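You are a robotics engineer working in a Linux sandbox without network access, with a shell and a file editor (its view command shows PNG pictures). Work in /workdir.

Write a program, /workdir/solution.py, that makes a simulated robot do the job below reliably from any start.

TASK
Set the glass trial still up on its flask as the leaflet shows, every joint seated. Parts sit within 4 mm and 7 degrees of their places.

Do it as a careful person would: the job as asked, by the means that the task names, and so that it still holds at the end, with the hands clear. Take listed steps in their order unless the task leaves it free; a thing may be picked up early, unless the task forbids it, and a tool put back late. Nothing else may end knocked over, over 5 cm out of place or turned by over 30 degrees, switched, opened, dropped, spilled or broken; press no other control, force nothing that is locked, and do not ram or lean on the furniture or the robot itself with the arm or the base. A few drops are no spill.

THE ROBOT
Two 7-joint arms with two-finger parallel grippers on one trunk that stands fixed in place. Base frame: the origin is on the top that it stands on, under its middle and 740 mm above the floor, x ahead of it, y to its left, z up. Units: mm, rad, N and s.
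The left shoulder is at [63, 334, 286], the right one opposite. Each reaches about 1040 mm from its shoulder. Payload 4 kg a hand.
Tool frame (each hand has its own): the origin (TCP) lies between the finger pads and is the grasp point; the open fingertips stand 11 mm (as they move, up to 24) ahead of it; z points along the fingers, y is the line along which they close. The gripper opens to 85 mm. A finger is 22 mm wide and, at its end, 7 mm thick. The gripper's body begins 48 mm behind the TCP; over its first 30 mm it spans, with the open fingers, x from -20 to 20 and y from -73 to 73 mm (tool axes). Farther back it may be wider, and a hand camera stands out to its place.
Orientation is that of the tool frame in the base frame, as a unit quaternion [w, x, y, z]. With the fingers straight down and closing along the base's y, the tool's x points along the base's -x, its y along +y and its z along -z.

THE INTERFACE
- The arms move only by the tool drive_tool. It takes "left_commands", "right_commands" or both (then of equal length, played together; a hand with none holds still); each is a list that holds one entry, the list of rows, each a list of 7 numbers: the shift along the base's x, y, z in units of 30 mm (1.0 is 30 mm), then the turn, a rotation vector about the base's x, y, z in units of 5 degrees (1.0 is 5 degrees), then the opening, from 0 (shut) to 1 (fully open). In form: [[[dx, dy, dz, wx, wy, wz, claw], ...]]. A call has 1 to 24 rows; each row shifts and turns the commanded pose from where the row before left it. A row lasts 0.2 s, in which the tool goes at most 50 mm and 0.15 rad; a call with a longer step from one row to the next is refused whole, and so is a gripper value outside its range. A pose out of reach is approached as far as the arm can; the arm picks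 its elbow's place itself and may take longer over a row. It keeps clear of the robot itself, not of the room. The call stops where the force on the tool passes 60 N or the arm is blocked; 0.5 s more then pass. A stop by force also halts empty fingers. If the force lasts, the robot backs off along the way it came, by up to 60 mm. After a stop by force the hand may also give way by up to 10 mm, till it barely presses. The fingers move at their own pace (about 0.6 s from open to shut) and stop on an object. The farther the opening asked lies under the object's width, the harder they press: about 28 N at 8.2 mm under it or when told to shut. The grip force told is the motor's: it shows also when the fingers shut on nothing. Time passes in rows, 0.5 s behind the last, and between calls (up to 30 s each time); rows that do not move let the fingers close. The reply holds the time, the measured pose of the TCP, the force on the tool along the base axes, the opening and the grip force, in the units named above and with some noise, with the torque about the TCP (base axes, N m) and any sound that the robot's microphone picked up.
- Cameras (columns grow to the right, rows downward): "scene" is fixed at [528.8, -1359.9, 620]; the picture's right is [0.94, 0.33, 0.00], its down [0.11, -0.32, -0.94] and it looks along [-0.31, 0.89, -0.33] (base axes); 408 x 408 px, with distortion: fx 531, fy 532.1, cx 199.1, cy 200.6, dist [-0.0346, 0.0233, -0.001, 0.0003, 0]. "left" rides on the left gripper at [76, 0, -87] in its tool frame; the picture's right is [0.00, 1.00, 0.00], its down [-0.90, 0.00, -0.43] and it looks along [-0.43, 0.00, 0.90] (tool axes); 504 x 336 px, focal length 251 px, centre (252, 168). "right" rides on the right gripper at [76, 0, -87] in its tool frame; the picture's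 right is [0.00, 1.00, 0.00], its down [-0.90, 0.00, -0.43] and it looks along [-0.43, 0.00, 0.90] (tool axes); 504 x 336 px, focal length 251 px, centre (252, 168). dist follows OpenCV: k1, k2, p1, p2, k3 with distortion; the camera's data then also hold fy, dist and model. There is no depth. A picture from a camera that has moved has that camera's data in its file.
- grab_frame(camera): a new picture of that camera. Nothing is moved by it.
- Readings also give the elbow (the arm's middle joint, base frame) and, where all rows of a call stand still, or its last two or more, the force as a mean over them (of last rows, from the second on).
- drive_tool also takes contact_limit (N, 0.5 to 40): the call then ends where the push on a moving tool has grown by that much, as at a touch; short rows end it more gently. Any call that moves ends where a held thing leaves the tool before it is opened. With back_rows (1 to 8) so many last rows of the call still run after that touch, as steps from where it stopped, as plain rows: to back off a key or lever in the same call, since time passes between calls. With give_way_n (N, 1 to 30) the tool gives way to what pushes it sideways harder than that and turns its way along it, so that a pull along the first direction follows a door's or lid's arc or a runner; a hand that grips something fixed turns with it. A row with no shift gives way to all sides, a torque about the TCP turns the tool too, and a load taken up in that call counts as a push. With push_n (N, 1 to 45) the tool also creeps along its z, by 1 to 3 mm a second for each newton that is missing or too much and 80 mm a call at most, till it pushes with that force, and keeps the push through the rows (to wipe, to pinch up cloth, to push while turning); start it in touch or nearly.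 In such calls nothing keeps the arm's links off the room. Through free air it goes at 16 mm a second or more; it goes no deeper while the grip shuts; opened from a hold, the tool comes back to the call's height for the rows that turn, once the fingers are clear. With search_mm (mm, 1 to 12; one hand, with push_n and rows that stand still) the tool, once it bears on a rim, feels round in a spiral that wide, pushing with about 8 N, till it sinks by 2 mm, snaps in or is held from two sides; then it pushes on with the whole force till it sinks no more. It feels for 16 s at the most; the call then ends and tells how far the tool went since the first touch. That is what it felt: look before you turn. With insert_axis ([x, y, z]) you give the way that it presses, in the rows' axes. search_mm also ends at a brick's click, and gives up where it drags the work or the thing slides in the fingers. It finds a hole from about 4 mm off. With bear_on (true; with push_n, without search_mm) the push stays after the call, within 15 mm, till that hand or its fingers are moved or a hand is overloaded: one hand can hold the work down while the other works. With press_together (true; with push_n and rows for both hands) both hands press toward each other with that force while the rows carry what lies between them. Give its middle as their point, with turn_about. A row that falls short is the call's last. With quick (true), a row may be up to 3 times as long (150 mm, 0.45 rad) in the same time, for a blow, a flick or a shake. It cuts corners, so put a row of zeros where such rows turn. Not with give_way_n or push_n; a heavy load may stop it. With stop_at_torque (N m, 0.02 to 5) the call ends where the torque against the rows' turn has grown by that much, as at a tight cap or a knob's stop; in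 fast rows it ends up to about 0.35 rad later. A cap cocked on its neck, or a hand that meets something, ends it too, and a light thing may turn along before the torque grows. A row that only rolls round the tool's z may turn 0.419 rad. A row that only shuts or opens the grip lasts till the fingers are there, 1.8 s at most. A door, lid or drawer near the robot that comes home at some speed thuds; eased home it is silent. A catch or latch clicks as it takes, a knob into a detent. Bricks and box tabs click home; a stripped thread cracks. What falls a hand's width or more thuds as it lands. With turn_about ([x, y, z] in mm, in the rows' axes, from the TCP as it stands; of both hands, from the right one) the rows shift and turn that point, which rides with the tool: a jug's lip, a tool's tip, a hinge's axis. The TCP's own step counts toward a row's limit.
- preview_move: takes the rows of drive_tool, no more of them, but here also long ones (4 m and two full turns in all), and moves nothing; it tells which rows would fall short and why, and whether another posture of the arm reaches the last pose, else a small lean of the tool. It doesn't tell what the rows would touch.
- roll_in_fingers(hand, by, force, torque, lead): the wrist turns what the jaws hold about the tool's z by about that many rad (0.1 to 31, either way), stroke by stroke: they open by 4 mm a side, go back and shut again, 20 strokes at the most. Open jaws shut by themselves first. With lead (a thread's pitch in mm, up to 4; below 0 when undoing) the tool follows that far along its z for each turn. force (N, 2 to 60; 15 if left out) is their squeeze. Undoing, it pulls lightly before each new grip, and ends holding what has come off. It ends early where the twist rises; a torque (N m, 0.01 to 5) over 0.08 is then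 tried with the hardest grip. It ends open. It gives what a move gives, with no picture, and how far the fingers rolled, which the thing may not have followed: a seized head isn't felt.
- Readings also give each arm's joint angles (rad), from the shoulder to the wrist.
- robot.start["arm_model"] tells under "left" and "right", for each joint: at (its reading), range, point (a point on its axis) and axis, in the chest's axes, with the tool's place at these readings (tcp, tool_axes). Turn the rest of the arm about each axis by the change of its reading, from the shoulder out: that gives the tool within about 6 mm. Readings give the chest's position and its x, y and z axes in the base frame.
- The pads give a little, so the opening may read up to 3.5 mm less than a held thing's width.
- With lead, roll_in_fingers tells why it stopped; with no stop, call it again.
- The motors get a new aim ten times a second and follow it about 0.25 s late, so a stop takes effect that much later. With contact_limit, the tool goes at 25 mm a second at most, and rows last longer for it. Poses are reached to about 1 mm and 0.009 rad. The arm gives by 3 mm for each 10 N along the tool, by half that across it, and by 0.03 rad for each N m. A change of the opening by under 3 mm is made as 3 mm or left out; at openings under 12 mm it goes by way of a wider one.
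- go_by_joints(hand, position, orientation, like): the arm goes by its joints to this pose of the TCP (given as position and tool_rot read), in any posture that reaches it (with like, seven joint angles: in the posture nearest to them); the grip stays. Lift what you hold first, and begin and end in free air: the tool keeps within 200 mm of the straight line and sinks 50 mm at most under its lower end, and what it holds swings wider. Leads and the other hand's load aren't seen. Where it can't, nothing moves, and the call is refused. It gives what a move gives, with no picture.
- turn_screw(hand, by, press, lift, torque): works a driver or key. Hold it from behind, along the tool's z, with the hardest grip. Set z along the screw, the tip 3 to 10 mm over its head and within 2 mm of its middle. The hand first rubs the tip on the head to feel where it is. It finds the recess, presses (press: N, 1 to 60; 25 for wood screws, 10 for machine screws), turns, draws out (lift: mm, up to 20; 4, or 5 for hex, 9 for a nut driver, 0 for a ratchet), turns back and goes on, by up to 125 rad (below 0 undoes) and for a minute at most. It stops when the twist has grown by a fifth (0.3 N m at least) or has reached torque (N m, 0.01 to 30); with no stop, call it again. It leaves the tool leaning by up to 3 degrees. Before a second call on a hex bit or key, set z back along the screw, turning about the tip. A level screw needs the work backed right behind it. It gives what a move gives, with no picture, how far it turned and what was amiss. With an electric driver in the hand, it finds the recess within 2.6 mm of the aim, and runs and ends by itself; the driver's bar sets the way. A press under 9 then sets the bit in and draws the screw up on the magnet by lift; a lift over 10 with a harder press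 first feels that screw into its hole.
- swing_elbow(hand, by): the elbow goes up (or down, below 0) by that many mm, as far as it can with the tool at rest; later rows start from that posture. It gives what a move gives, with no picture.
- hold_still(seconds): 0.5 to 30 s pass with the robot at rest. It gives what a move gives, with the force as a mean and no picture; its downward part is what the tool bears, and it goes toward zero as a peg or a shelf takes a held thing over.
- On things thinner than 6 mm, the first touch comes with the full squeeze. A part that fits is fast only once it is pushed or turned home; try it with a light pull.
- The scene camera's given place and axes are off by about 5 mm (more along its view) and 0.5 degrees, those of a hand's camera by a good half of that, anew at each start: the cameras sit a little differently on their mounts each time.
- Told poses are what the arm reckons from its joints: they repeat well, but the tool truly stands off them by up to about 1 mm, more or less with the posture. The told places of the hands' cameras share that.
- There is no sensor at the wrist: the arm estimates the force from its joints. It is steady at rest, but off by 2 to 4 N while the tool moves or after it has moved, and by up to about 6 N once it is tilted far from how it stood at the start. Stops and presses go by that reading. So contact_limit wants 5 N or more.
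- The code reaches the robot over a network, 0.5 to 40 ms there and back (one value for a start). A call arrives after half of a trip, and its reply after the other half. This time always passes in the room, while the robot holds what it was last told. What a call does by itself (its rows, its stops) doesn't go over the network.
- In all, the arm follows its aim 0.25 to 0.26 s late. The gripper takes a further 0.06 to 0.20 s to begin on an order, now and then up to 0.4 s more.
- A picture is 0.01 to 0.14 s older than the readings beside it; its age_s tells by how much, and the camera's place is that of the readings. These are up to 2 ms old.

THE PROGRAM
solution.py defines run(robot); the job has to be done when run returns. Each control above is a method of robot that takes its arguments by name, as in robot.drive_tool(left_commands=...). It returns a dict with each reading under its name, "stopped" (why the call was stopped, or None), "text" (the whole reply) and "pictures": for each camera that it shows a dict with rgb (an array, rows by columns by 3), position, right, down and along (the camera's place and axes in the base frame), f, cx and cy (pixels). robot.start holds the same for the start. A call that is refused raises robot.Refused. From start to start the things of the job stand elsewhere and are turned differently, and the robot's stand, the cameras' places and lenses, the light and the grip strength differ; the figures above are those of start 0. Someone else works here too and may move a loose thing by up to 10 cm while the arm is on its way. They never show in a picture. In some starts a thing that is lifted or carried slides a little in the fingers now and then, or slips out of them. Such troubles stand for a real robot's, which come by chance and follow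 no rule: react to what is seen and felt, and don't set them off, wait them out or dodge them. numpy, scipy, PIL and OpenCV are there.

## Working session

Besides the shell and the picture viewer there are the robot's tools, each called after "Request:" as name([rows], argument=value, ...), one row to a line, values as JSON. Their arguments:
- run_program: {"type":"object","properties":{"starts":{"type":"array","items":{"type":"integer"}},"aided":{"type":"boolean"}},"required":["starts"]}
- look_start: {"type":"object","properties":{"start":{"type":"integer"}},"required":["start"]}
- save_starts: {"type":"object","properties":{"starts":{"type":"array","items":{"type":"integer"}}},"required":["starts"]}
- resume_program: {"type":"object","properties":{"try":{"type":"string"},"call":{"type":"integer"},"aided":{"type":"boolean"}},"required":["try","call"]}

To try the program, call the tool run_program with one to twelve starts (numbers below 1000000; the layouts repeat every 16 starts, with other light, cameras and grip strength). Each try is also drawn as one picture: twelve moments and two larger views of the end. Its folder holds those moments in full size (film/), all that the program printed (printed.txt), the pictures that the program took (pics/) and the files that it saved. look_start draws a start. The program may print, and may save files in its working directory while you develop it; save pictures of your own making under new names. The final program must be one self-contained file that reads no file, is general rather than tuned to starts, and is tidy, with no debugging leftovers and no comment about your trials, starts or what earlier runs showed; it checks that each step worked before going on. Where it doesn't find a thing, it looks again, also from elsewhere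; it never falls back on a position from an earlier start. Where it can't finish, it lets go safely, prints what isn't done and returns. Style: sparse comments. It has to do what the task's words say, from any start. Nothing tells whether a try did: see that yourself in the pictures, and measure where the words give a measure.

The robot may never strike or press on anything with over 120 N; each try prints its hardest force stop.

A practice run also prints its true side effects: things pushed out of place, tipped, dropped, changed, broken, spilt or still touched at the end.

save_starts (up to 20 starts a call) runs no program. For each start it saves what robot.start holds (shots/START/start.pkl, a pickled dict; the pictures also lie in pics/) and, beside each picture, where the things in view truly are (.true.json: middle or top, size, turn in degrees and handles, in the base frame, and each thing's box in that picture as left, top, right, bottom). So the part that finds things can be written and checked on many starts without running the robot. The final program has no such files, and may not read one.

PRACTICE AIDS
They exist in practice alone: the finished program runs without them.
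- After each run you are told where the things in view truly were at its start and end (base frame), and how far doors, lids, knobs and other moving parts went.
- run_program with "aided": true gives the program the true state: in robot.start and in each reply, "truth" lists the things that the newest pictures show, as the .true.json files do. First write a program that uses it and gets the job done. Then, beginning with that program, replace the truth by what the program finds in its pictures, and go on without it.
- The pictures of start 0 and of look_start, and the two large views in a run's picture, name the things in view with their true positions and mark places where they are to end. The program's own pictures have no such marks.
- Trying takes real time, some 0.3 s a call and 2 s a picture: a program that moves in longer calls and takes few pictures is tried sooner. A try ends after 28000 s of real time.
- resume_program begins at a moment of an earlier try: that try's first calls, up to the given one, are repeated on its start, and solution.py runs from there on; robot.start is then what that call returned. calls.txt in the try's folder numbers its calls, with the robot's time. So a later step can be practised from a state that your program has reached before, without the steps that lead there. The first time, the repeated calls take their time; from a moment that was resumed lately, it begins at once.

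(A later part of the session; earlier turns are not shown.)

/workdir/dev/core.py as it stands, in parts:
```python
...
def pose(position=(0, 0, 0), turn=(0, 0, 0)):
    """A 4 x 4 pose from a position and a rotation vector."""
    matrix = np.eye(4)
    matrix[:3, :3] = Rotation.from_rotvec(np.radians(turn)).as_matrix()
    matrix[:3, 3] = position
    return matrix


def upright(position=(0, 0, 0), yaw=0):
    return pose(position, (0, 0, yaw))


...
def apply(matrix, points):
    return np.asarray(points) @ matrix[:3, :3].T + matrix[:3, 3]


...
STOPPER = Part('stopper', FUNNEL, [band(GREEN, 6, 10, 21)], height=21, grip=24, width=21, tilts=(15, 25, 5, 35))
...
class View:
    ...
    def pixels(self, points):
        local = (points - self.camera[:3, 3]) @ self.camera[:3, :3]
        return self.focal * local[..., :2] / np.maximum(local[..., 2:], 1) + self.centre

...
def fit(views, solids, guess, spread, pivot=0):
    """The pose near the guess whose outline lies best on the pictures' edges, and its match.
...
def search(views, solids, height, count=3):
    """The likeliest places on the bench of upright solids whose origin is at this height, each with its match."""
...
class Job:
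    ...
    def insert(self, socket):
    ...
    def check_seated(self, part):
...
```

```bash
cd /workdir && sed -n 330,385p solution.py; ls; ls tries 2>/dev/null | tail -5
```

```text
    def drive(self, rows, **limits):
        for first in range(0, len(rows), 24):
            self.reply = self.robot.drive_tool(left_commands=[rows[first:first + 24]], **limits)
            if self.reply['stopped']:
                break

    def try_move(self, target, step=40, **limits):
        self.drive(rows_between(self.aim, target, self.claw, step), **limits)
        miss = np.linalg.inv(target) @ self.tool
        arrived = not self.reply['stopped'] and distance(target, self.tool) < 4 and np.linalg.norm(turn_of(miss)) < 3
        # Half of a small miss is taken as drift of the commanded pose, the rest as noise.
        self.aim = target @ pose(miss[:3, 3] / 2, turn_of(miss) / 2) if arrived else self.tool
        return arrived

    def move(self, target, step=40):
        if not self.try_move(target, step):
            raise Trouble(self.reply['stopped'] or 'the arm fell short')

    def reaches(self, targets):
        legs = zip([self.aim] + targets, targets)
        rows = [row for start, end in legs for row in rows_between(start, end, self.claw, 1e4, 360)]
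        return 'left hand would fall short' not in self.robot.preview_move(left_commands=[rows])

    def set_opening(self, width):
        self.claw = width / 85
        self.drive(rows_between(self.aim, self.aim, self.claw))
        self.aim = self.tool

    def press(self):
        """Pushes down with about 10 N, by the arm's own give, and eases off."""
        low = raised(self.aim, -5)
        self.drive(rows_between(self.aim, low, self.claw, 1.5) + rows_between(low, self.aim, self.claw, 2.5))
        self.aim = self.tool

    def look(self):
        return View(self.robot.grab_frame(camera='left')['pictures']['left'], self.mount)

    def look_from(self, position, yaw, tilt):
        self.try_move(tool_pose(position, yaw, tilt))
        return self.look()


# The job

SURVEYS = [[((250, 110, 290), -180, 18), ((250, -90, 290), -180, 18),
            ((250, -260, 260), -160, 25), ((270, -380, 230), -135, 40)],
           [((300, -330, 240), -150, 30), ((300, -160, 270), -180, 25),
            ((300, 20, 270), -180, 25), ((280, 220, 290), -180, 15)]]


class Job:
    def __init__(self, robot):
        self.hand = Hand(robot)
        self.flask = None
        self.places = {}
__pycache__
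dev
pics
runs
shots
solution.py
start0
```

Request:
run_program(starts=[72,73,74,75,76,77,78,79,80,81,82,83])

```text
start 72: the program ran to its end; ended at 248 s after 196 calls; force stops 0; side effects: none; picture: runs/018_start72/film.png
truly, at the start (base frame, mm): packed column middle [165.0, 137.0, 66.0], turned 90.0 degrees; still head middle [171.0, -371.0, 68.0], turned 90.0 degrees; cold finger middle [165.0, 5.0, 51.0], turned 90.0 degrees; thermometer adapter middle [165.0, 71.0, 52.0], turned 90.0 degrees; thermometer middle [165.0, -502.0, 81.0], turned 90.0 degrees; feed funnel middle [167.0, -437.0, 76.0], turned 90.0 degrees; stopper middle [165.0, -305.0, 49.0], turned 90.0 degrees
truly, at the end (base frame, mm): packed column middle [115.0, -150.0, 156.0], turned 90.0 degrees; still head middle [122.0, -150.0, 214.0], turned 90.0 degrees; cold finger middle [115.0, -149.0, 257.0], turned 90.0 degrees; thermometer adapter middle [116.0, -190.0, 138.0], turned 90.0 degrees; thermometer middle [115.0, -190.0, 148.0], turned 90.0 degrees; feed funnel middle [117.0, -110.0, 162.0], turned 89.0 degrees; stopper middle [115.0, -111.0, 211.0], turned 90.0 degrees; trial still leaflet middle [-164.0, -445.0, 133.0], turned 98.0 degrees
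The still is set up.

start 73: the program ran to its end; ended at 234 s after 196 calls; force stops 0; side effects: none; picture: runs/018_start73/film.png
truly, at the start (base frame, mm): packed column middle [165.0, 137.0, 66.0], turned 90.0 degrees; still head middle [171.0, -371.0, 68.0], turned 90.0 degrees; cold finger middle [165.0, 5.0, 51.0], turned 90.0 degrees; thermometer adapter middle [165.0, 71.0, 52.0], turned 90.0 degrees; thermometer middle [165.0, -502.0, 81.0], turned 90.0 degrees; feed funnel middle [166.0, -437.0, 76.0], turned 90.0 degrees
truly, at the end (base frame, mm): packed column middle [115.0, -150.0, 156.0], turned 90.0 degrees; still head middle [121.0, -150.0, 214.0], turned 90.0 degrees; cold finger middle [115.0, -150.0, 257.0], turned 91.0 degrees; thermometer adapter middle [116.0, -190.0, 138.0], turned 90.0 degrees; thermometer middle [115.0, -191.0, 148.0], turned 90.0 degrees; feed funnel middle [116.0, -110.0, 162.0], turned 91.0 degrees; stopper middle [115.0, -110.0, 211.0], turned 90.0 degrees; trial still leaflet middle [-127.0, -409.0, 133.0], turned 89.0 degrees
The still is set up.

start 74: the program ran to its end; ended at 342 s after 287 calls; force stops 0; side effects: none; picture: runs/018_start74/film.png
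truly, at the start (base frame, mm): packed column middle [165.0, 137.0, 66.0], turned 90.0 degrees; still head middle [171.0, -371.0, 68.0], turned 90.0 degrees; cold finger middle [165.0, 5.0, 51.0], turned 90.0 degrees; thermometer adapter middle [165.0, 71.0, 52.0], turned 90.0 degrees; thermometer middle [165.0, -502.0, 81.0], turned 90.0 degrees; feed funnel middle [166.0, -437.0, 76.0], turned 90.0 degrees; stopper middle [165.0, -305.0, 49.0], turned 90.0 degrees
truly, at the end (base frame, mm): packed column middle [115.0, -150.0, 156.0], turned 90.0 degrees; still head middle [121.0, -150.0, 214.0], turned 89.0 degrees; cold finger middle [115.0, -150.0, 257.0], turned 90.0 degrees; thermometer adapter middle [115.0, -191.0, 138.0], turned 91.0 degrees; thermometer middle [116.0, -191.0, 148.0], turned 90.0 degrees; feed funnel middle [117.0, -110.0, 162.0], turned 90.0 degrees; stopper middle [115.0, -110.0, 211.0], turned 106.0 degrees; trial still leaflet middle [-168.0, -361.0, 133.0], turned 92.0 degrees
thermometer adapter: it slid in the fingers
thermometer: its scale is turned by -9 degrees
feed funnel: it slid in the fingers
feed funnel: it slid in the fingers
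feed funnel: it slid in the fingers
feed funnel: it slid in the fingers
feed funnel: it slid in the fingers
still head: it slid in the fingers
cold finger: it slid in the fingers
The still is set up.

start 75: the program ran to its end; ended at 253 s after 196 calls; force stops 0; side effects: none; picture: runs/018_start75/film.png
truly, at the start (base frame, mm): packed column middle [165.0, 137.0, 66.0], turned 90.0 degrees; still head middle [171.0, -371.0, 68.0], turned 90.0 degrees; cold finger middle [165.0, 5.0, 51.0], turned 90.0 degrees; thermometer adapter middle [165.0, 71.0, 52.0], turned 90.0 degrees; thermometer middle [165.0, -502.0, 81.0], turned 90.0 degrees; feed funnel middle [167.0, -437.0, 76.0], turned 90.0 degrees; stopper middle [165.0, -305.0, 49.0], turned 90.0 degrees
truly, at the end (base frame, mm): packed column middle [115.0, -150.0, 156.0], turned 90.0 degrees; still head middle [122.0, -150.0, 214.0], turned 90.0 degrees; cold finger middle [116.0, -150.0, 257.0], turned 90.0 degrees; thermometer adapter middle [116.0, -191.0, 138.0], turned 90.0 degrees; thermometer middle [116.0, -191.0, 148.0], turned 90.0 degrees; feed funnel middle [117.0, -110.0, 162.0], turned 90.0 degrees; stopper middle [115.0, -110.0, 211.0], turned 90.0 degrees; trial still leaflet middle [-132.0, -433.0, 133.0], turned 91.0 degrees
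The still is set up.

start 76: the program ran to its end; ended at 246 s after 197 calls; force stops 0; side effects: none; picture: runs/018_start76/film.png
truly, at the start (base frame, mm): packed column middle [165.0, 137.0, 66.0], turned 90.0 degrees; still head middle [171.0, -371.0, 68.0], turned 90.0 degrees; cold finger middle [165.0, 5.0, 51.0], turned 90.0 degrees; thermometer adapter middle [165.0, 71.0, 52.0], turned 90.0 degrees; thermometer middle [165.0, -502.0, 81.0], turned 90.0 degrees; feed funnel middle [166.0, -437.0, 76.0], turned 90.0 degrees; stopper middle [165.0, -305.0, 49.0], turned 90.0 degrees
truly, at the end (base frame, mm): packed column middle [115.0, -150.0, 156.0], turned 90.0 degrees; still head middle [121.0, -151.0, 214.0], turned 91.0 degrees; cold finger middle [115.0, -151.0, 257.0], turned 90.0 degrees; thermometer adapter middle [115.0, -190.0, 138.0], turned 90.0 degrees; thermometer middle [115.0, -190.0, 148.0], turned 90.0 degrees; feed funnel middle [117.0, -110.0, 162.0], turned 91.0 degrees; stopper middle [115.0, -111.0, 211.0], turned 90.0 degrees; trial still leaflet middle [-155.0, -345.0, 133.0], turned 78.0 degrees
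The still is set up.

start 77: the program ran to its end; ended at 241 s after 196 calls; force stops 0; side effects: none; picture: runs/018_start77/film.png
truly, at the start (base frame, mm): packed column middle [165.0, 137.0, 66.0], turned 90.0 degrees; still head middle [171.0, -371.0, 68.0], turned 90.0 degrees; cold finger middle [165.0, 5.0, 51.0], turned 90.0 degrees; thermometer adapter middle [165.0, 71.0, 52.0], turned 90.0 degrees; thermometer middle [165.0, -502.0, 81.0], turned 90.0 degrees; feed funnel middle [166.0, -437.0, 76.0], turned 90.0 degrees; stopper middle [165.0, -305.0, 49.0], turned 90.0 degrees
truly, at the end (base frame, mm): packed column middle [115.0, -150.0, 156.0], turned 90.0 degrees; still head middle [121.0, -150.0, 214.0], turned 90.0 degrees; cold finger middle [115.0, -150.0, 257.0], turned 90.0 degrees; thermometer adapter middle [115.0, -191.0, 138.0], turned 90.0 degrees; thermometer middle [115.0, -190.0, 148.0], turned 90.0 degrees; feed funnel middle [117.0, -110.0, 162.0], turned 91.0 degrees; stopper middle [115.0, -110.0, 211.0], turned 90.0 degrees; trial still leaflet middle [-182.0, -410.0, 133.0], turned 87.0 degrees
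The still is set up.

start 78: the program ran to its end; ended at 254 s after 196 calls; force stops 0; side effects: none; picture: runs/018_start78/film.png
truly, at the start (base frame, mm): packed column middle [165.0, 137.0, 66.0], turned 90.0 degrees; still head middle [171.0, -371.0, 68.0], turned 90.0 degrees; cold finger middle [165.0, 5.0, 51.0], turned 90.0 degrees; thermometer adapter middle [165.0, 71.0, 52.0], turned 90.0 degrees; thermometer middle [165.0, -502.0, 81.0], turned 90.0 degrees; feed funnel middle [167.0, -437.0, 76.0], turned 90.0 degrees; stopper middle [165.0, -305.0, 49.0], turned 90.0 degrees
truly, at the end (base frame, mm): packed column middle [115.0, -150.0, 156.0], turned 90.0 degrees; still head middle [122.0, -150.0, 214.0], turned 90.0 degrees; cold finger middle [116.0, -150.0, 257.0], turned 89.0 degrees; thermometer adapter middle [116.0, -190.0, 138.0], turned 90.0 degrees; thermometer middle [116.0, -190.0, 148.0], turned 90.0 degrees; feed funnel middle [117.0, -110.0, 162.0], turned 91.0 degrees; stopper middle [115.0, -110.0, 211.0], turned 90.0 degrees; trial still leaflet middle [-165.0, -432.0, 133.0], turned 85.0 degrees
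The still is set up.

start 79: the program ran to its end; ended at 271 s after 214 calls; force stops 0; side effects: none; picture: runs/018_start79/film.png
truly, at the start (base frame, mm): packed column middle [165.0, 137.0, 66.0], turned 90.0 degrees; still head middle [171.0, -371.0, 68.0], turned 90.0 degrees; cold finger middle [165.0, 5.0, 51.0], turned 90.0 degrees; thermometer adapter middle [165.0, 71.0, 52.0], turned 90.0 degrees; thermometer middle [165.0, -502.0, 81.0], turned 90.0 degrees; feed funnel middle [166.0, -437.0, 76.0], turned 90.0 degrees; stopper middle [165.0, -305.0, 49.0], turned 90.0 degrees
truly, at the end (base frame, mm): packed column middle [115.0, -150.0, 156.0], turned 90.0 degrees; still head middle [122.0, -150.0, 214.0], turned 90.0 degrees; cold finger middle [116.0, -150.0, 257.0], turned 90.0 degrees; thermometer adapter middle [114.0, -189.0, 138.0], turned 91.0 degrees; thermometer middle [114.0, -189.0, 148.0], turned 95.0 degrees; feed funnel middle [117.0, -110.0, 162.0], turned 91.0 degrees; stopper middle [115.0, -110.0, 211.0], turned 90.0 degrees; trial still leaflet middle [-154.0, -407.0, 133.0], turned 90.0 degrees
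thermometer: its scale is turned by -5 degrees
The still is set up.

start 80: the program ran to its end; ended at 289 s after 232 calls; force stops 0; side effects: none; picture: runs/018_start80/film.png
truly, at the start (base frame, mm): packed column middle [165.0, 137.0, 66.0], turned 90.0 degrees; still head middle [171.0, -371.0, 68.0], turned 90.0 degrees; cold finger middle [165.0, 5.0, 51.0], turned 90.0 degrees; thermometer adapter middle [165.0, 71.0, 52.0], turned 90.0 degrees; thermometer middle [165.0, -502.0, 81.0], turned 90.0 degrees; feed funnel middle [166.0, -437.0, 76.0], turned 90.0 degrees; stopper middle [165.0, -305.0, 49.0], turned 90.0 degrees
truly, at the end (base frame, mm): packed column middle [115.0, -150.0, 156.0], turned 90.0 degrees; still head middle [121.0, -151.0, 214.0], turned 90.0 degrees; cold finger middle [116.0, -150.0, 257.0], turned 90.0 degrees; thermometer adapter middle [116.0, -190.0, 138.0], turned 91.0 degrees; thermometer middle [116.0, -191.0, 148.0], turned 90.0 degrees; feed funnel middle [116.0, -110.0, 162.0], turned 91.0 degrees; stopper middle [115.0, -110.0, 211.0], turned 90.0 degrees; trial still leaflet middle [-173.0, -340.0, 133.0], turned 87.0 degrees
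thermometer: its scale is turned by 5 degrees
thermometer: its scale is turned by -5 degrees
The still is set up.

start 81: the program ran to its end; ended at 290 s after 230 calls; force stops 0; side effects: none; picture: runs/018_start81/film.png
truly, at the start (base frame, mm): packed column middle [165.0, 137.0, 66.0], turned 90.0 degrees; still head middle [171.0, -371.0, 68.0], turned 90.0 degrees; cold finger middle [165.0, 5.0, 51.0], turned 90.0 degrees; thermometer adapter middle [165.0, 71.0, 52.0], turned 90.0 degrees; thermometer middle [165.0, -502.0, 81.0], turned 90.0 degrees; feed funnel middle [167.0, -437.0, 76.0], turned 90.0 degrees; stopper middle [165.0, -305.0, 49.0], turned 90.0 degrees
truly, at the end (base frame, mm): packed column middle [115.0, -150.0, 156.0], turned 90.0 degrees; still head middle [121.0, -150.0, 214.0], turned 90.0 degrees; cold finger middle [115.0, -149.0, 257.0], turned 91.0 degrees; thermometer adapter middle [114.0, -189.0, 138.0], turned 90.0 degrees; thermometer middle [114.0, -189.0, 148.0], turned 88.0 degrees; feed funnel middle [116.0, -110.0, 162.0], turned 91.0 degrees; stopper middle [115.0, -110.0, 211.0], turned 90.0 degrees; trial still leaflet middle [-160.0, -483.0, 133.0], turned 97.0 degrees
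thermometer adapter: it slid in the fingers
thermometer: it slid in the fingers
thermometer: its scale is turned by -6 degrees
The still is set up.

start 82: the program ran to its end; ended at 250 s after 196 calls; force stops 0; side effects: none; picture: runs/018_start82/film.png
truly, at the start (base frame, mm): packed column middle [165.0, 137.0, 66.0], turned 90.0 degrees; still head middle [171.0, -371.0, 68.0], turned 90.0 degrees; cold finger middle [165.0, 5.0, 51.0], turned 90.0 degrees; thermometer adapter middle [165.0, 71.0, 52.0], turned 90.0 degrees; thermometer middle [165.0, -502.0, 81.0], turned 90.0 degrees; feed funnel middle [167.0, -437.0, 76.0], turned 90.0 degrees; stopper middle [165.0, -305.0, 49.0], turned 90.0 degrees
truly, at the end (base frame, mm): packed column middle [115.0, -150.0, 156.0], turned 90.0 degrees; still head middle [121.0, -150.0, 214.0], turned 90.0 degrees; cold finger middle [115.0, -150.0, 257.0], turned 91.0 degrees; thermometer adapter middle [115.0, -191.0, 138.0], turned 89.0 degrees; thermometer middle [115.0, -190.0, 148.0], turned 90.0 degrees; feed funnel middle [117.0, -110.0, 162.0], turned 91.0 degrees; stopper middle [116.0, -110.0, 211.0], turned 90.0 degrees; trial still leaflet middle [-162.0, -324.0, 133.0], turned 86.0 degrees
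The still is set up.

start 83: the program ran to its end; ended at 236 s after 196 calls; force stops 0; side effects: none; picture: runs/018_start83/film.png
truly, at the start (base frame, mm): packed column middle [165.0, 137.0, 66.0], turned 90.0 degrees; still head middle [171.0, -371.0, 68.0], turned 90.0 degrees; cold finger middle [165.0, 5.0, 51.0], turned 90.0 degrees; thermometer adapter middle [165.0, 71.0, 52.0], turned 90.0 degrees; thermometer middle [165.0, -502.0, 81.0], turned 90.0 degrees; feed funnel middle [167.0, -437.0, 76.0], turned 90.0 degrees; stopper middle [165.0, -305.0, 49.0], turned 90.0 degrees
truly, at the end (base frame, mm): packed column middle [115.0, -150.0, 156.0], turned 90.0 degrees; still head middle [121.0, -150.0, 214.0], turned 90.0 degrees; cold finger middle [115.0, -150.0, 257.0], turned 90.0 degrees; thermometer adapter middle [116.0, -190.0, 138.0], turned 90.0 degrees; thermometer middle [116.0, -190.0, 148.0], turned 90.0 degrees; feed funnel middle [117.0, -110.0, 162.0], turned 90.0 degrees; stopper middle [115.0, -111.0, 211.0], turned 90.0 degrees; trial still leaflet middle [-149.0, -338.0, 133.0], turned 102.0 degrees
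The still is set up.
```

View /workdir/runs/018_start74/film.png

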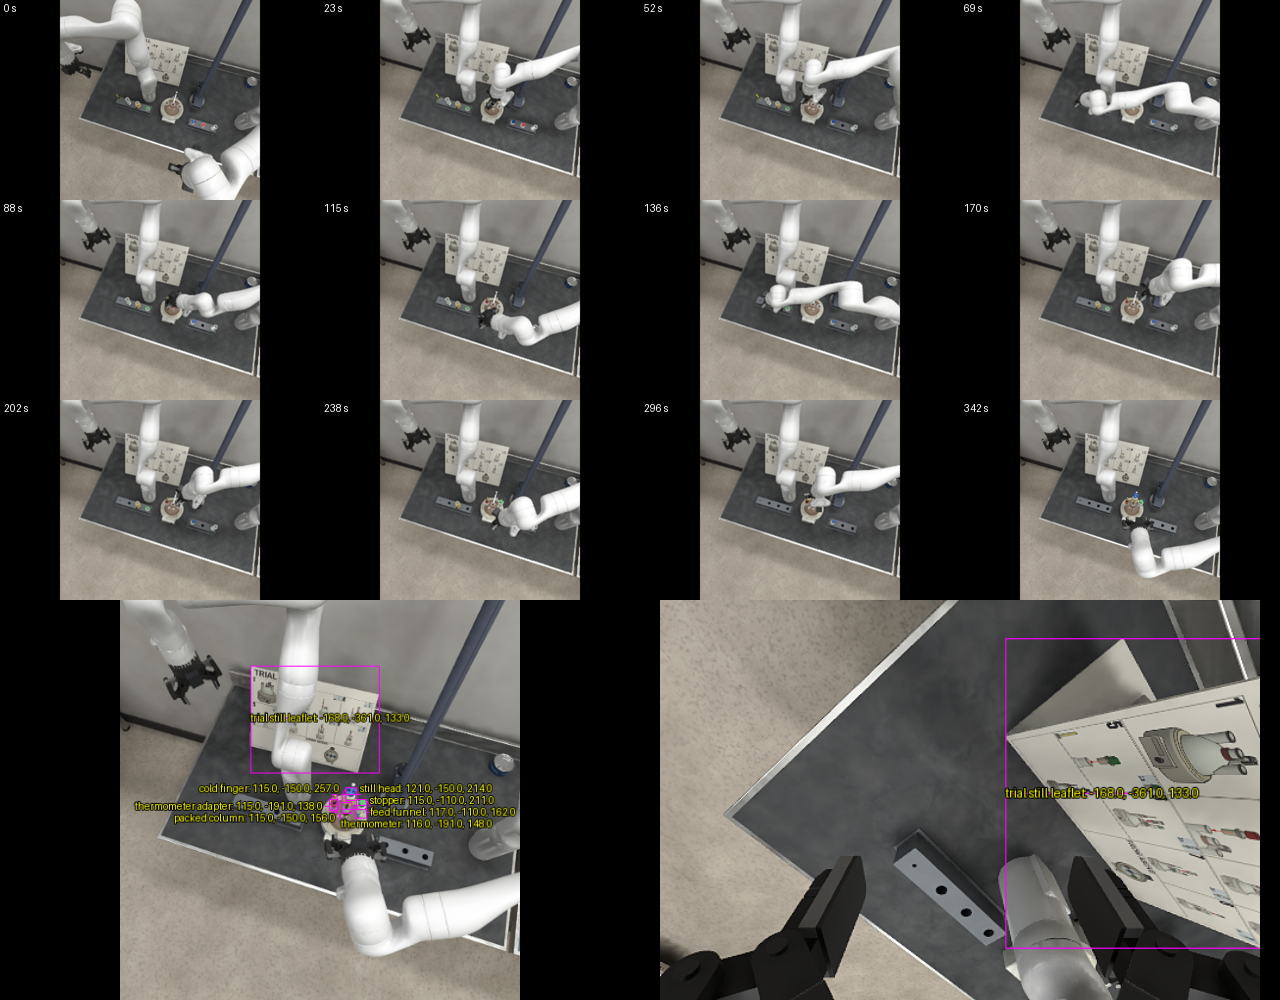

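```bash
cd /workdir && ls runs/018_start74 && ls runs/018_start74/pics | head -150 | tr '\n' ' ' && cat dev/mont.py && cat dev/hook.py && grep -n "grab_frame" runs/018_start74/calls.txt | head -80 | cut -c1-80
```

```text
calls.txt
film
film.png
pics
printed.txt
solution.py
000_left.json 000_left.png 000_right.json 000_right.png 000_scene.json 000_scene.png 005_left.json 005_left.png 007_left.json 007_left.png 009_left.json 009_left.png 012_left.json 012_left.png 014_left.json 014_left.png 017_left.json 017_left.png 019_left.json 019_left.png 021_left.json 021_left.png 029_left.json 029_left.png 038_left.json 038_left.png 043_left.json 043_left.png 047_left.json 047_left.png 052_left.json 052_left.png 058_left.json 058_left.png 065_left.json 065_left.png 073_left.json 073_left.png 078_left.json 078_left.png 084_left.json 084_left.png 087_left.json 087_left.png 095_left.json 095_left.png 108_left.json 108_left.png 113_left.json 113_left.png 115_left.json 115_left.png 117_left.json 117_left.png 120_left.json 120_left.png 125_left.json 125_left.png 135_left.json 135_left.png 139_left.json 139_left.png 144_left.json 144_left.png 148_left.json 148_left.png 153_left.json 153_left.png 157_left.json 157_left.png 162_left.json 162_left.png 167_left.json 167_left.png 172_left.json 172_left.png 177_left.json 177_left.png 181_left.json 181_left.png 186_left.json 186_left.png 191_left.json 191_left.png 194_left.json 194_left.png 201_left.json 201_left.png 210_left.json 210_left.png 214_left.json 214_left.png 219_left.json 219_left.png 226_left.json 226_left.png 235_left.json 235_left.png 239_left.json 239_left.png 244_left.json 244_left.png 252_left.json 252_left.png 260_left.json 260_left.png 265_left.json 265_left.png 269_left.json 269_left.png 273_left.json 273_left.png 279_left.json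 279_left.png 282_left.json 282_left.png 288_left.json 288_left.png 297_left.json 297_left.png 301_left.json 301_left.png 305_left.json 305_left.png 309_left.json 309_left.png 315_left.json 315_left.png 318_left.json 318_left.png 321_left.json 321_left.png 323_left.json 323_left.png import sys,cv2,numpy as np
out=sys.argv[1]; cols=int(sys.argv[2]); sc=float(sys.argv[3]); fl=sys.argv[4]=='1'
ims=[cv2.imread(f) for f in sys.argv[5:]]
ims=[cv2.resize(i[::-1,::-1] if fl else i,None,fx=sc,fy=sc,interpolation=cv2.INTER_CUBIC) for i in ims]
h=max(i.shape[0] for i in ims);w=max(i.shape[1] for i in ims)
W=np.zeros((h*((len(ims)+cols-1)//cols),w*cols,3),np.uint8)
for k,i in enumerate(ims):
    cv2.putText(i,sys.argv[5+k].split('/')[-1][:-4],(3,14),0,.5,(0,255,255),1)
    W[h*(k//cols):h*(k//cols)+i.shape[0],w*(k%cols):w*(k%cols)+i.shape[1]]=i
cv2.imwrite('/workdir/pics/'+out+'.png',W)


import sys as _sys, json as _json
np.set_printoptions(precision=1, suppress=True, linewidth=200)
_LOG = open('log.txt', 'w')
def _log(*a): print(*a, file=_LOG, flush=True)
_MID={'thermometer adapter':(0,0,2),'thermometer':(0,0,-16),'feed funnel':(1.5,0,26),'stopper':(0,0,-1.5),'packed column':(0,0,16),'still head':(6,0,18),'cold finger':(0,0,1)}
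_ST={'part':None,'truth':None,'n':0}
def _who(n=2):
    f=_sys._getframe(n); o=[]
    while f and len(o)<2:
        if f.f_code.co_name not in('drive','try_move','move','carry','<listcomp>','look','look_from','set_opening','<lambda>') and not f.f_code.co_name.startswith('_'): o.append(f.f_code.co_name)
        f=f.f_back
    return o[0] if o else ''
def _tr():
    T=[t for t in (_ST['truth'] or []) if t['name']==_ST['part']]
    return f" | true {np.array(T[0]['centre'])-_MID[T[0]['name']]} y{T[0]['yaw']-90:.0f} t{T[0]['tilt']}" if T else ''
def _ps(w): return f"{w[:3,3]} yaw {yaw_of(w):.1f} lean {np.degrees(w[:2,2])} "
_fit,_spin=fit,fit_spin
def fit(*a,**k):
    w,m=_fit(*a,**k); c=_who()
    if c not in('search','calibrate','search_lying'): _log('    fit',c,_ps(w),f'm {m:.2f} moved {w[:3,3]-a[2][:3,3]}',_tr())
    return w,m
def fit_spin(*a,**k):
    w=_spin(*a,**k); _log('    spin',_who(),f'{yaw_of(w):.1f} from {yaw_of(a[3]):.1f}',_tr()); return w
class _R:
    def __init__(s,r): s._r=r; s.start=r.start; s.Refused=r.Refused
    def __getattr__(s,n):
        f=getattr(s._r,n)
        def _g(**k):
            _ST['n']+=1
            try: r=f(**k)
            except s.Refused as e: _log('REFUSED',n,e); raise
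            if r.get('truth'): _ST['truth']=r['truth']
            if n=='preview_move': _log('  preview',r['text'][:130]); return r
            if n=='grab_frame': _log(f"  #{_ST['n']} PIC",_who()); return r
            ex=[l[:110] for l in r['text'].split('\n') if not l.startswith(('left','right','chest','clock','pictures','truth'))]
            _log(f"  #{_ST['n']} {r['clock']:.0f}s {_who()} {r['left_position']} F{r['left_force']} w{r['left_gripper_width']}",*ex)
            return r
        return _g
def _wrap(name,after=None):
    f=getattr(Job,name)
    def _g(s,*a,**k):
        if name=='set_up': _ST['part']=a[0].name; _log('=====',a[0].name)
        try: r=f(s,*a,**k)
        except Trouble as e: _log('!! TROUBLE',name,e); raise
        if after: after(s)
        return r
    setattr(Job,name,_g)
_wrap('calibrate',lambda s:_log('CAL mount',s.hand.mount[:3,3],'flask',_ps(s.flask)))
_wrap('find_parts',lambda s:[_log('FOUND',p.name,_ps(w)) for p,w in s.places.items()])
for _n in('set_up','grasp','insert','check_seated'): _wrap(_n)
_run=run
def run(robot): _run(_R(robot))
_scale=scale_spin
def scale_spin(*a):
    r=_scale(*a); _log('    scale',r,_tr()); return r
4:4 12.9 s grab_frame
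6:6 14.6 s grab_frame
8:8 16.2 s grab_frame
10:10 17.5 s grab_frame
12:12 21.5 s grab_frame
14:14 22.9 s grab_frame
16:16 25.4 s grab_frame
18:18 27.5 s grab_frame
24:24 40.4 s grab_frame
32:32 49.6 s grab_frame
36:36 52.4 s grab_frame
40:40 55.6 s grab_frame
44:44 58.6 s grab_frame
49:49 65.1 s grab_frame
55:55 70.3 s grab_frame
62:62 80.0 s grab_frame
66:66 83.1 s grab_frame
71:71 92.1 s grab_frame
73:73 94.7 s grab_frame
80:80 103.5 s grab_frame
91:91 117.9 s grab_frame
95:95 123.8 s grab_frame
97:97 125.7 s grab_frame
99:99 127.3 s grab_frame
101:101 128.6 s grab_frame
106:106 133.7 s grab_frame
114:114 143.7 s grab_frame
118:118 148.8 s grab_frame
122:122 154.1 s grab_frame
126:126 159.3 s grab_frame
130:130 163.9 s grab_frame
134:134 168.6 s grab_frame
138:138 174.4 s grab_frame
142:142 182.9 s grab_frame
147:147 188.2 s grab_frame
151:151 192.7 s grab_frame
155:155 197.5 s grab_frame
159:159 202.2 s grab_frame
164:164 208.6 s grab_frame
167:167 212.0 s grab_frame
173:173 217.9 s grab_frame
181:181 226.3 s grab_frame
185:185 230.3 s grab_frame
190:190 236.5 s grab_frame
196:196 241.7 s grab_frame
204:204 251.2 s grab_frame
208:208 255.7 s grab_frame
213:213 261.9 s grab_frame
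220:220 268.4 s grab_frame
228:228 277.8 s grab_frame
232:232 282.4 s grab_frame
236:236 286.8 s grab_frame
240:240 291.4 s grab_frame
245:245 297.8 s grab_frame
248:248 300.1 s grab_frame
254:254 305.9 s grab_frame
262:262 314.9 s grab_frame
266:266 318.9 s grab_frame
270:270 322.5 s grab_frame
274:274 326.6 s grab_frame
279:279 333.5 s grab_frame
282:282 337.0 s grab_frame
285:285 340.1 s grab_frame
287:287 341.5 s grab_frame
```

```bash
cd /workdir && P=runs/018_start74/pics && python3 dev/mont.py m1 2 1.4 0 $P/201_left.png $P/210_left.png $P/214_left.png $P/219_left.png && cat $P/219_left.json
```

```text
{"position": [152.6, -22.7, 355.7], "right": [0.9218, -0.3876, -0.0036], "down": [-0.3007, -0.721, 0.6243], "along": [-0.2445, -0.5744, -0.7812], "f": 250.6, "cx": 252.0, "cy": 168.0, "age_s": 0.09}
```

View /workdir/pics/m1.png

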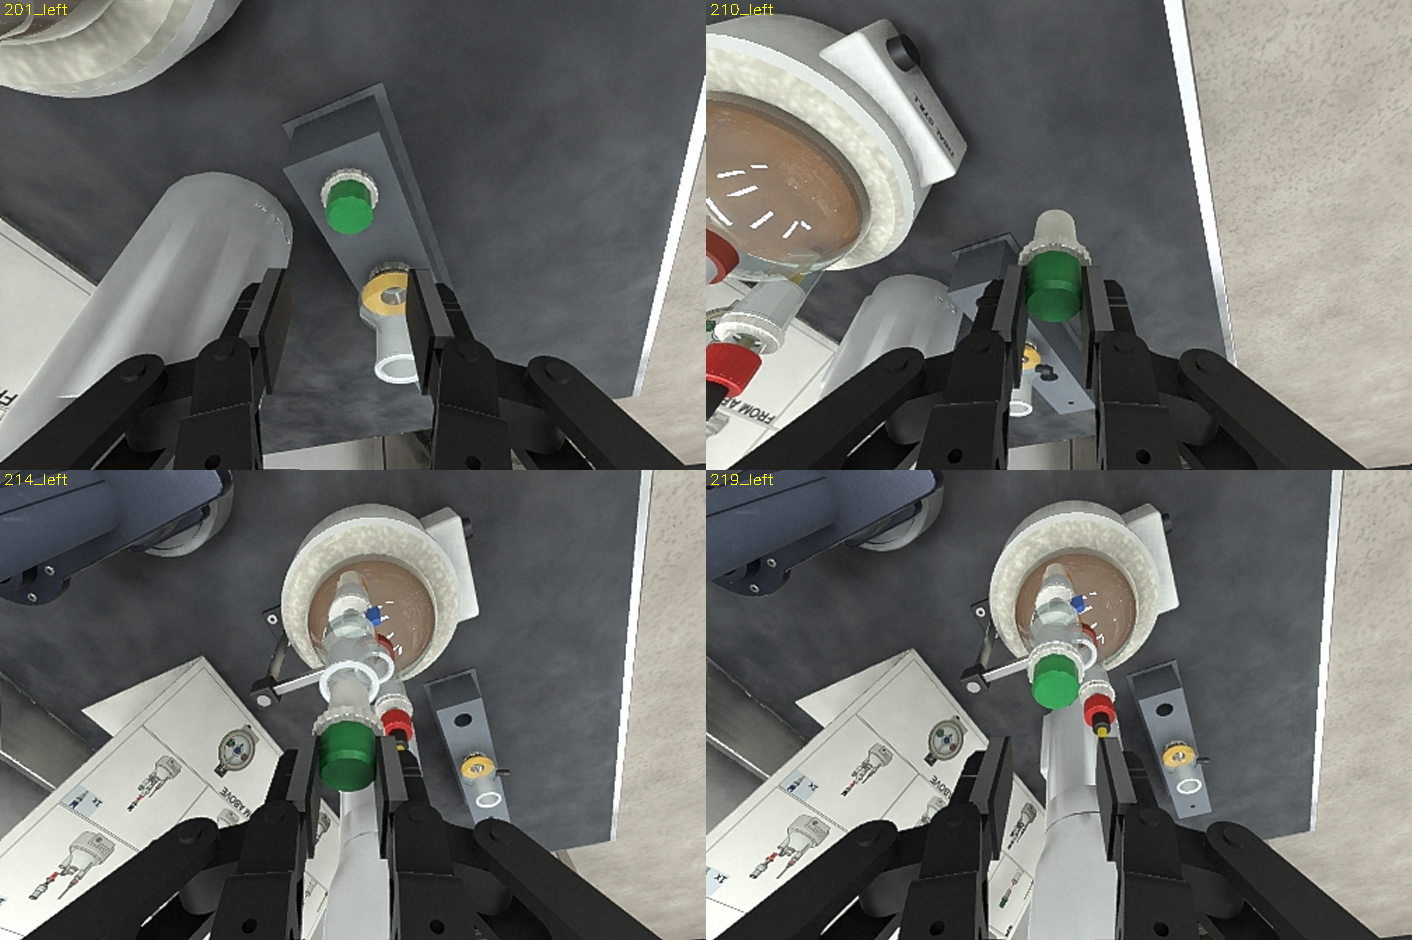

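```bash
cd /workdir && cat > dev/zoom_stop.py <<'E'
import sys,cv2,numpy as np,glob
out=[]
for f in sys.argv[1:]:
    i=cv2.imread(f).astype(np.float32)
    g=i[...,1]-np.maximum(i[...,0],i[...,2])
    m=(cv2.GaussianBlur(g,(0,0),2)>18).astype(np.uint8)
    n,l,s,c=cv2.connectedComponentsWithStats(m)
    k=1+np.argmax(s[1:,4]); x,y=c[k].astype(int)
    y0=max(0,y-55);x0=max(0,x-40)
    cr=i[y0:y0+90,x0:x0+80]
    cr=cv2.resize(cr,None,fx=4.2,fy=4.2,interpolation=cv2.INTER_CUBIC)
    gg=cv2.resize(i[y0:y0+90,x0:x0+80,1],None,fx=4.2,fy=4.2,interpolation=cv2.INTER_CUBIC)
    hp=np.clip(128+5*(gg-cv2.GaussianBlur(gg,(0,0),14)),0,255)
    out.append(np.vstack([np.clip(cr*1.2,0,255),np.dstack([hp]*3)]))
cv2.imwrite('pics/m1.png',np.hstack(out).astype(np.uint8))
E
P=runs/018_start74/pics && python3 dev/zoom_stop.py $P/201_left.png $P/210_left.png $P/214_left.png $P/219_left.png
```

```text
(no output)
```

View /workdir/pics/m1.png

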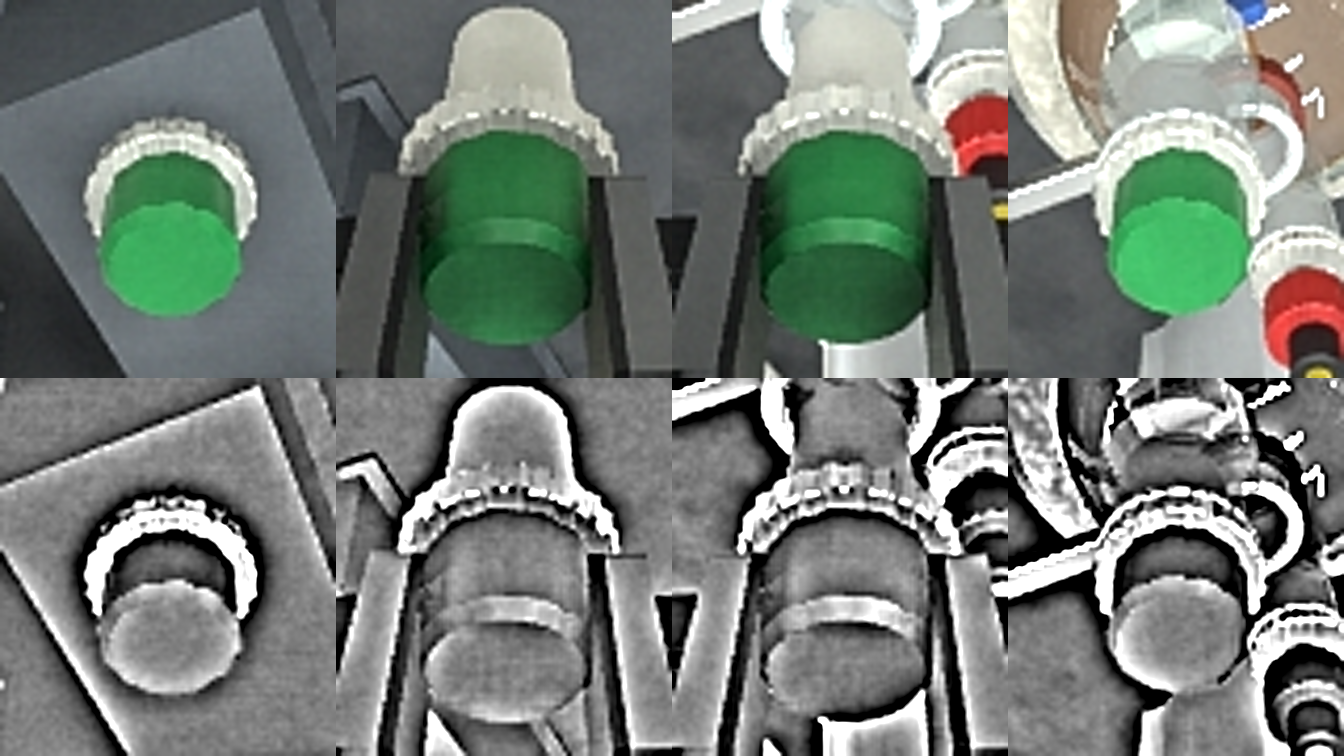

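```bash
cd /workdir && ls runs | sed 's/_start.*//' | uniq -c && cat runs/018_start74/printed.txt | head -20; ls runs/017_start60 2>/dev/null; cat dev/sum.py; grep -n -A28 "===== stopper" runs/016_*/log.txt | head -45 | cut -c1-230
```

```text
      1 002
      2 003
      1 004
      1 005
      6 006
      8 007
      1 008
      1 009
     12 010
     12 011
      8 012
      8 013
     11 014
     12 015
     12 016
     12 017
     12 018
thermometer adapter: it slid in the fingers
thermometer: its scale is turned by -9 degrees
feed funnel: it slid in the fingers
feed funnel: it slid in the fingers
feed funnel: it slid in the fingers
feed funnel: it slid in the fingers
feed funnel: it slid in the fingers
still head: it slid in the fingers
cold finger: it slid in the fingers
The still is set up.
calls.txt
film
film.png
log.txt
pics
printed.txt
solution.py
import sys,glob,re
for f in sorted(glob.glob(f'/workdir/runs/{sys.argv[1]}_start*/log.txt'),key=lambda f:int(re.findall(r'start(\d+)',f)[0])):
    part=''; o=[]
    for l in open(f):
        if l.startswith('====='): part=l[6:].strip()[-8:]
        if l.startswith('!!') or 'REFUSED' in l or 'heard' in l or ('stopped' in l and not re.search(r'insert|pick|grasp',l)): o.append(part+': '+l.strip()[:150])
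        m=re.search(r'fit inspect.*moved \[(.*?)\]',l)
        if m and sum(float(x)**2 for x in m[1].split())>2.8**2: o.append(part+' JUMP '+m[1])
    print(f.split('/')[-2],*o,sep='\n    ')
runs/016_start48/log.txt:140:===== stopper
runs/016_start48/log.txt-141-  #99 128s clear_out [240.4, -110.1, 268.3] F[-3.2, -2.1, 2.0] w33.6
runs/016_start48/log.txt-142-  #100 130s pick [240.0, -290.1, 199.6] F[-1.3, -1.8, 0.4] w43.6
runs/016_start48/log.txt-143-  preview every row is in reach
runs/016_start48/log.txt-144-  #102 131s pick [184.2, -289.1, 200.0] F[-0.2, -2.4, 0.5] w43.6
runs/016_start48/log.txt-145-  #103 132s pick [165.2, -304.2, 132.2] F[-2.0, -1.4, 3.2] w43.6
runs/016_start48/log.txt-146-  #104 PIC pick
runs/016_start48/log.txt-147-    fit pick [ 165.  -305.3   50. ] yaw -0.1 lean [0. 0.]  m 0.62 moved [0.1 0.2 0. ]  | true [ 165.  -305.    50.5] y0 t0
runs/016_start48/log.txt-148-  #105 133s pick [166.6, -303.6, 112.0] F[0.5, -0.2, 2.4] w43.6
runs/016_start48/log.txt-149-  #106 135s pick [165.5, -303.3, 81.7] F[-3.2, -1.3, 1.8] w43.6
runs/016_start48/log.txt-150-  #107 136s pick [166.0, -303.8, 81.3] F[-2.1, -1.6, 1.8] w20.8
runs/016_start48/log.txt-151-  #108 137s pick [166.1, -303.2, 117.8] F[-1.4, -0.6, 1.8] w20.8
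runs/016_start48/log.txt-152-  #109 139s clear_out [166.1, -303.3, 190.1] F[-0.4, -0.7, 1.5] w20.8
runs/016_start48/log.txt-153-  #110 140s clear_out [239.1, -254.2, 191.2] F[-0.1, -1.4, 1.8] w20.8
runs/016_start48/log.txt-154-  #111 141s inspect [271.0, -197.8, 170.0] F[-2.0, -0.4, 2.5] w20.8
runs/016_start48/log.txt-155-  #112 PIC inspect
runs/016_start48/log.txt-156-    fit inspect [ 270.8 -199.1  138.6] yaw -112.4 lean [0.4 0.7]  m 0.45 moved [ 0.5  0.3 -0.1]  | true [ 271.  -199.   138.5] y0 t0
runs/016_start48/log.txt-157-    fit crown_in_hand [ 270.9 -199.2  138.5] yaw -112.4 lean [0.4 0.7]  m 0.40 moved [ 0.1 -0.  -0.1]  | true [ 271.  -199.   138.5] y0 t0
runs/016_start48/log.txt-158-  #113 142s insert [260.2, -108.7, 294.8] F[-1.3, -2.7, 0.7] w20.8
runs/016_start48/log.txt-159-  #114 143s insert [115.4, -108.6, 295.3] F[-0.1, -0.2, 1.6] w20.8
runs/016_start48/log.txt-160-  #115 144s insert [116.1, -108.7, 272.7] F[-0.7, -1.2, 2.7] w20.8
runs/016_start48/log.txt-161-  #116 PIC insert
runs/016_start48/log.txt-162-    fit crown_in_hand [ 116.  -109.4  240.8] yaw -112.5 lean [-0.1 -0.3]  m 0.39 moved [-0.1  0.1 -0.4]  | true [ 116.  -110.   241.5] y0 t1
runs/016_start48/log.txt-163-  #117 147s insert [116.2, -109.1, 243.4] F[-1.9, -1.4, 3.0] w20.8 stopped in row 8 (left hand): the force on the tool changed by as much as was asked; the commanded pose now li
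runs/016_start48/log.txt-164-  #118 148s press [116.1, -109.3, 243.4] F[-1.8, -1.0, 3.4] w20.8
runs/016_start48/log.txt-165-  #119 149s insert [116.2, -109.2, 243.3] F[-2.2, -1.1, 2.3] w30.8
runs/016_start48/log.txt-166-  #120 150s insert [116.0, -109.2, 289.0] F[-1.2, -0.4, 2.8] w30.8
runs/016_start48/log.txt-167-  #121 PIC check_seated
runs/016_start48/log.txt-168-    fit check_seated [ 116.1 -110.2  212. ] yaw -0.1 lean [0. 0.]  m 0.57 moved [ 0.2 -0.5  0. ]  | true [ 116.  -110.   212.5] y0 t0
--
runs/016_start49/log.txt:140:===== stopper
runs/016_start49/log.txt-141-  #99 132s clear_out [240.1, -110.2, 268.5] F[-0.9, -3.0, 1.5] w34.3
runs/016_start49/log.txt-142-  #100 135s pick [239.8, -290.1, 200.1] F[0.7, -0.8, 0.9] w43.2
runs/016_start49/log.txt-143-  preview every row is in reach
runs/016_start49/log.txt-144-  #102 136s pick [185.2, -290.3, 200.4] F[-0.2, -1.7, 0.6] w43.2
runs/016_start49/log.txt-145-  #103 137s pick [165.1, -304.0, 131.6] F[-0.7, -1.0, 0.6] w43.2
runs/016_start49/log.txt-146-  #104 PIC pick
runs/016_start49/log.txt-147-    fit pick [ 164.4 -305.5   50. ] yaw -0.0 lean [0. 0.]  m 0.62 moved [-0.   0.6  0. ]  | true [ 165.  -305.    50.5] y0 t0
runs/016_start49/log.txt-148-  #105 138s pick [164.3, -304.2, 112.4] F[-0.6, -0.8, 0.4] w43.2
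runs/016_start49/log.txt-149-  #106 139s pick [165.0, -303.2, 81.0] F[-0.5, -1.4, 1.6] w43.2
runs/016_start49/log.txt-150-  #107 140s pick [165.0, -303.2, 81.7] F[-0.2, -2.1, 1.8] w20.8
runs/016_start49/log.txt-151-  #108 142s pick [164.8, -303.6, 117.5] F[-0.9, -1.4, 0.3] w20.8
runs/016_start49/log.txt-152-  #109 143s clear_out [164.4, -303.5, 190.4] F[-1.0, -2.2, 0.3] w20.8
runs/016_start49/log.txt-153-  #110 144s clear_out [240.5, -253.2, 190.2] F[-0.6, -1.5, 0.7] w20.8
runs/016_start49/log.txt-154-  #111 145s inspect [269.8, -198.2, 170.8] F[-0.5, -2.1, 0.4] w20.8
```

```bash
cd /workdir && cat > dev/flute_data.py <<'E'
import sys,glob,re,json,pickle,cv2,numpy as np
sys.path.insert(0,'/workdir/dev')
from core import *
from multiprocessing import Pool
def load(f):
    j=json.load(open(f)); j['rgb']=cv2.imread(f[:-5]+'.png')[...,::-1]; return j
def one(d):
    yaw=None
    try:
        txt=open(d+'/log.txt').read()
        sec=txt.split('===== stopper')[1].split('=====')[0]
        m=re.findall(r'fit check_seated.*true \[.*?\] y(-?\d+)',sec)
        yaw=int(m[-1])
        mount=np.array(re.search(r'CAL mount \[(.*?)\]',txt)[1].split(),float)
    except Exception as e:
        if '018_' in d: yaw=16 if d.endswith('74') else 0; mount=np.zeros(3)
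        else: return None
    best=None
    for f in sorted(glob.glob(d+'/pics/*_left.json')):
        j=json.load(open(f))
        if np.linalg.norm(np.array(j['position'])-(152.6,-22.7,355.7))<6:
            v=View(load(f),pose(mount))
            w,mt=fit([v],STOPPER.crown,pose((115,-110,212)),(3,3,0,0,0,0))
            if mt>0.4: best=(d,f,yaw,mount,w,mt)
    return best
if __name__=='__main__':
    ds=[d for r in('010','011','015','016','017','018') for d in sorted(glob.glob(f'/workdir/runs/{r}_start*'))]
    R=[r for r in Pool(4).map(one,ds) if r]
    pickle.dump(R,open('/workdir/dev/flutes.pkl','wb'))
    print(len(R),[r[2] for r in R])
E
time python3 dev/flute_data.py
```

```text
59 [0, 0, -15, 0, 0, 0, 0, 0, 0, 0, 0, 0, 0, 0, 0, 0, 0, 0, 0, 0, 11, 0, 0, 0, 0, 0, 0, 7, 0, 0, 0, -16, -1, 12, -11, 0, -2, 0, 0, 0, 0, 0, 0, 21, 0, 0, 0, 0, 0, 16, 0, 0, 0, 0, 0, 0, 0, 0, 0]
real	0m2.990s
user	0m3.882s
sys	0m0.701s
```

```bash
cd /workdir && cat > dev/flute_try.py <<'E'
import sys,pickle,numpy as np,cv2
sys.path.insert(0,'/workdir/dev')
from flute_data import *
R=pickle.load(open('/workdir/dev/flutes.pkl','rb'))
def polar(v,w,layer,rs,zs,ang):
    a,k=np.meshgrid(np.radians(ang),np.arange(len(rs)))
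    P=np.dstack([rs[k]*np.cos(a),rs[k]*np.sin(a),zs[k]])
    return cv2.remap(layer,v.pixels(apply(w,P)).astype(np.float32),None,cv2.INTER_CUBIC)
if __name__=='__main__':
    ang=np.arange(0,360,1.0)
    top=[];col=[];side=[]
    for d,f,yaw,mount,w,mt in R:
        j=load(f); v=View(j,pose(mount)); G=j['rgb'][...,1].astype(np.float32)
        w2=w@upright(yaw=yaw)
        rs=np.arange(6,16,.1); top.append(polar(v,w2,G,rs,np.full(len(rs),21.),ang))
        zs=np.arange(-2,22,.2); side.append(polar(v,w2,G,np.full(len(zs),10.),zs,ang))
        rs=np.arange(8,18,.1); col.append(polar(v,w2,G,rs,np.full(len(rs),4.),ang))
    y=np.array([r[2] for r in R])
    im=[]
    for S in(top,side,col):
        S=np.array(S); m=S[y==0].mean(0)
        hp=m-cv2.GaussianBlur(m,(61,1),10)
        im.append(np.hstack([m,np.clip(128+12*hp,0,255)]))
    cv2.imwrite('/workdir/pics/m1.png',cv2.resize(np.vstack(im),None,fx=2,fy=2).astype(np.uint8))
E
python3 dev/flute_try.py
```

```text
(no output)
```

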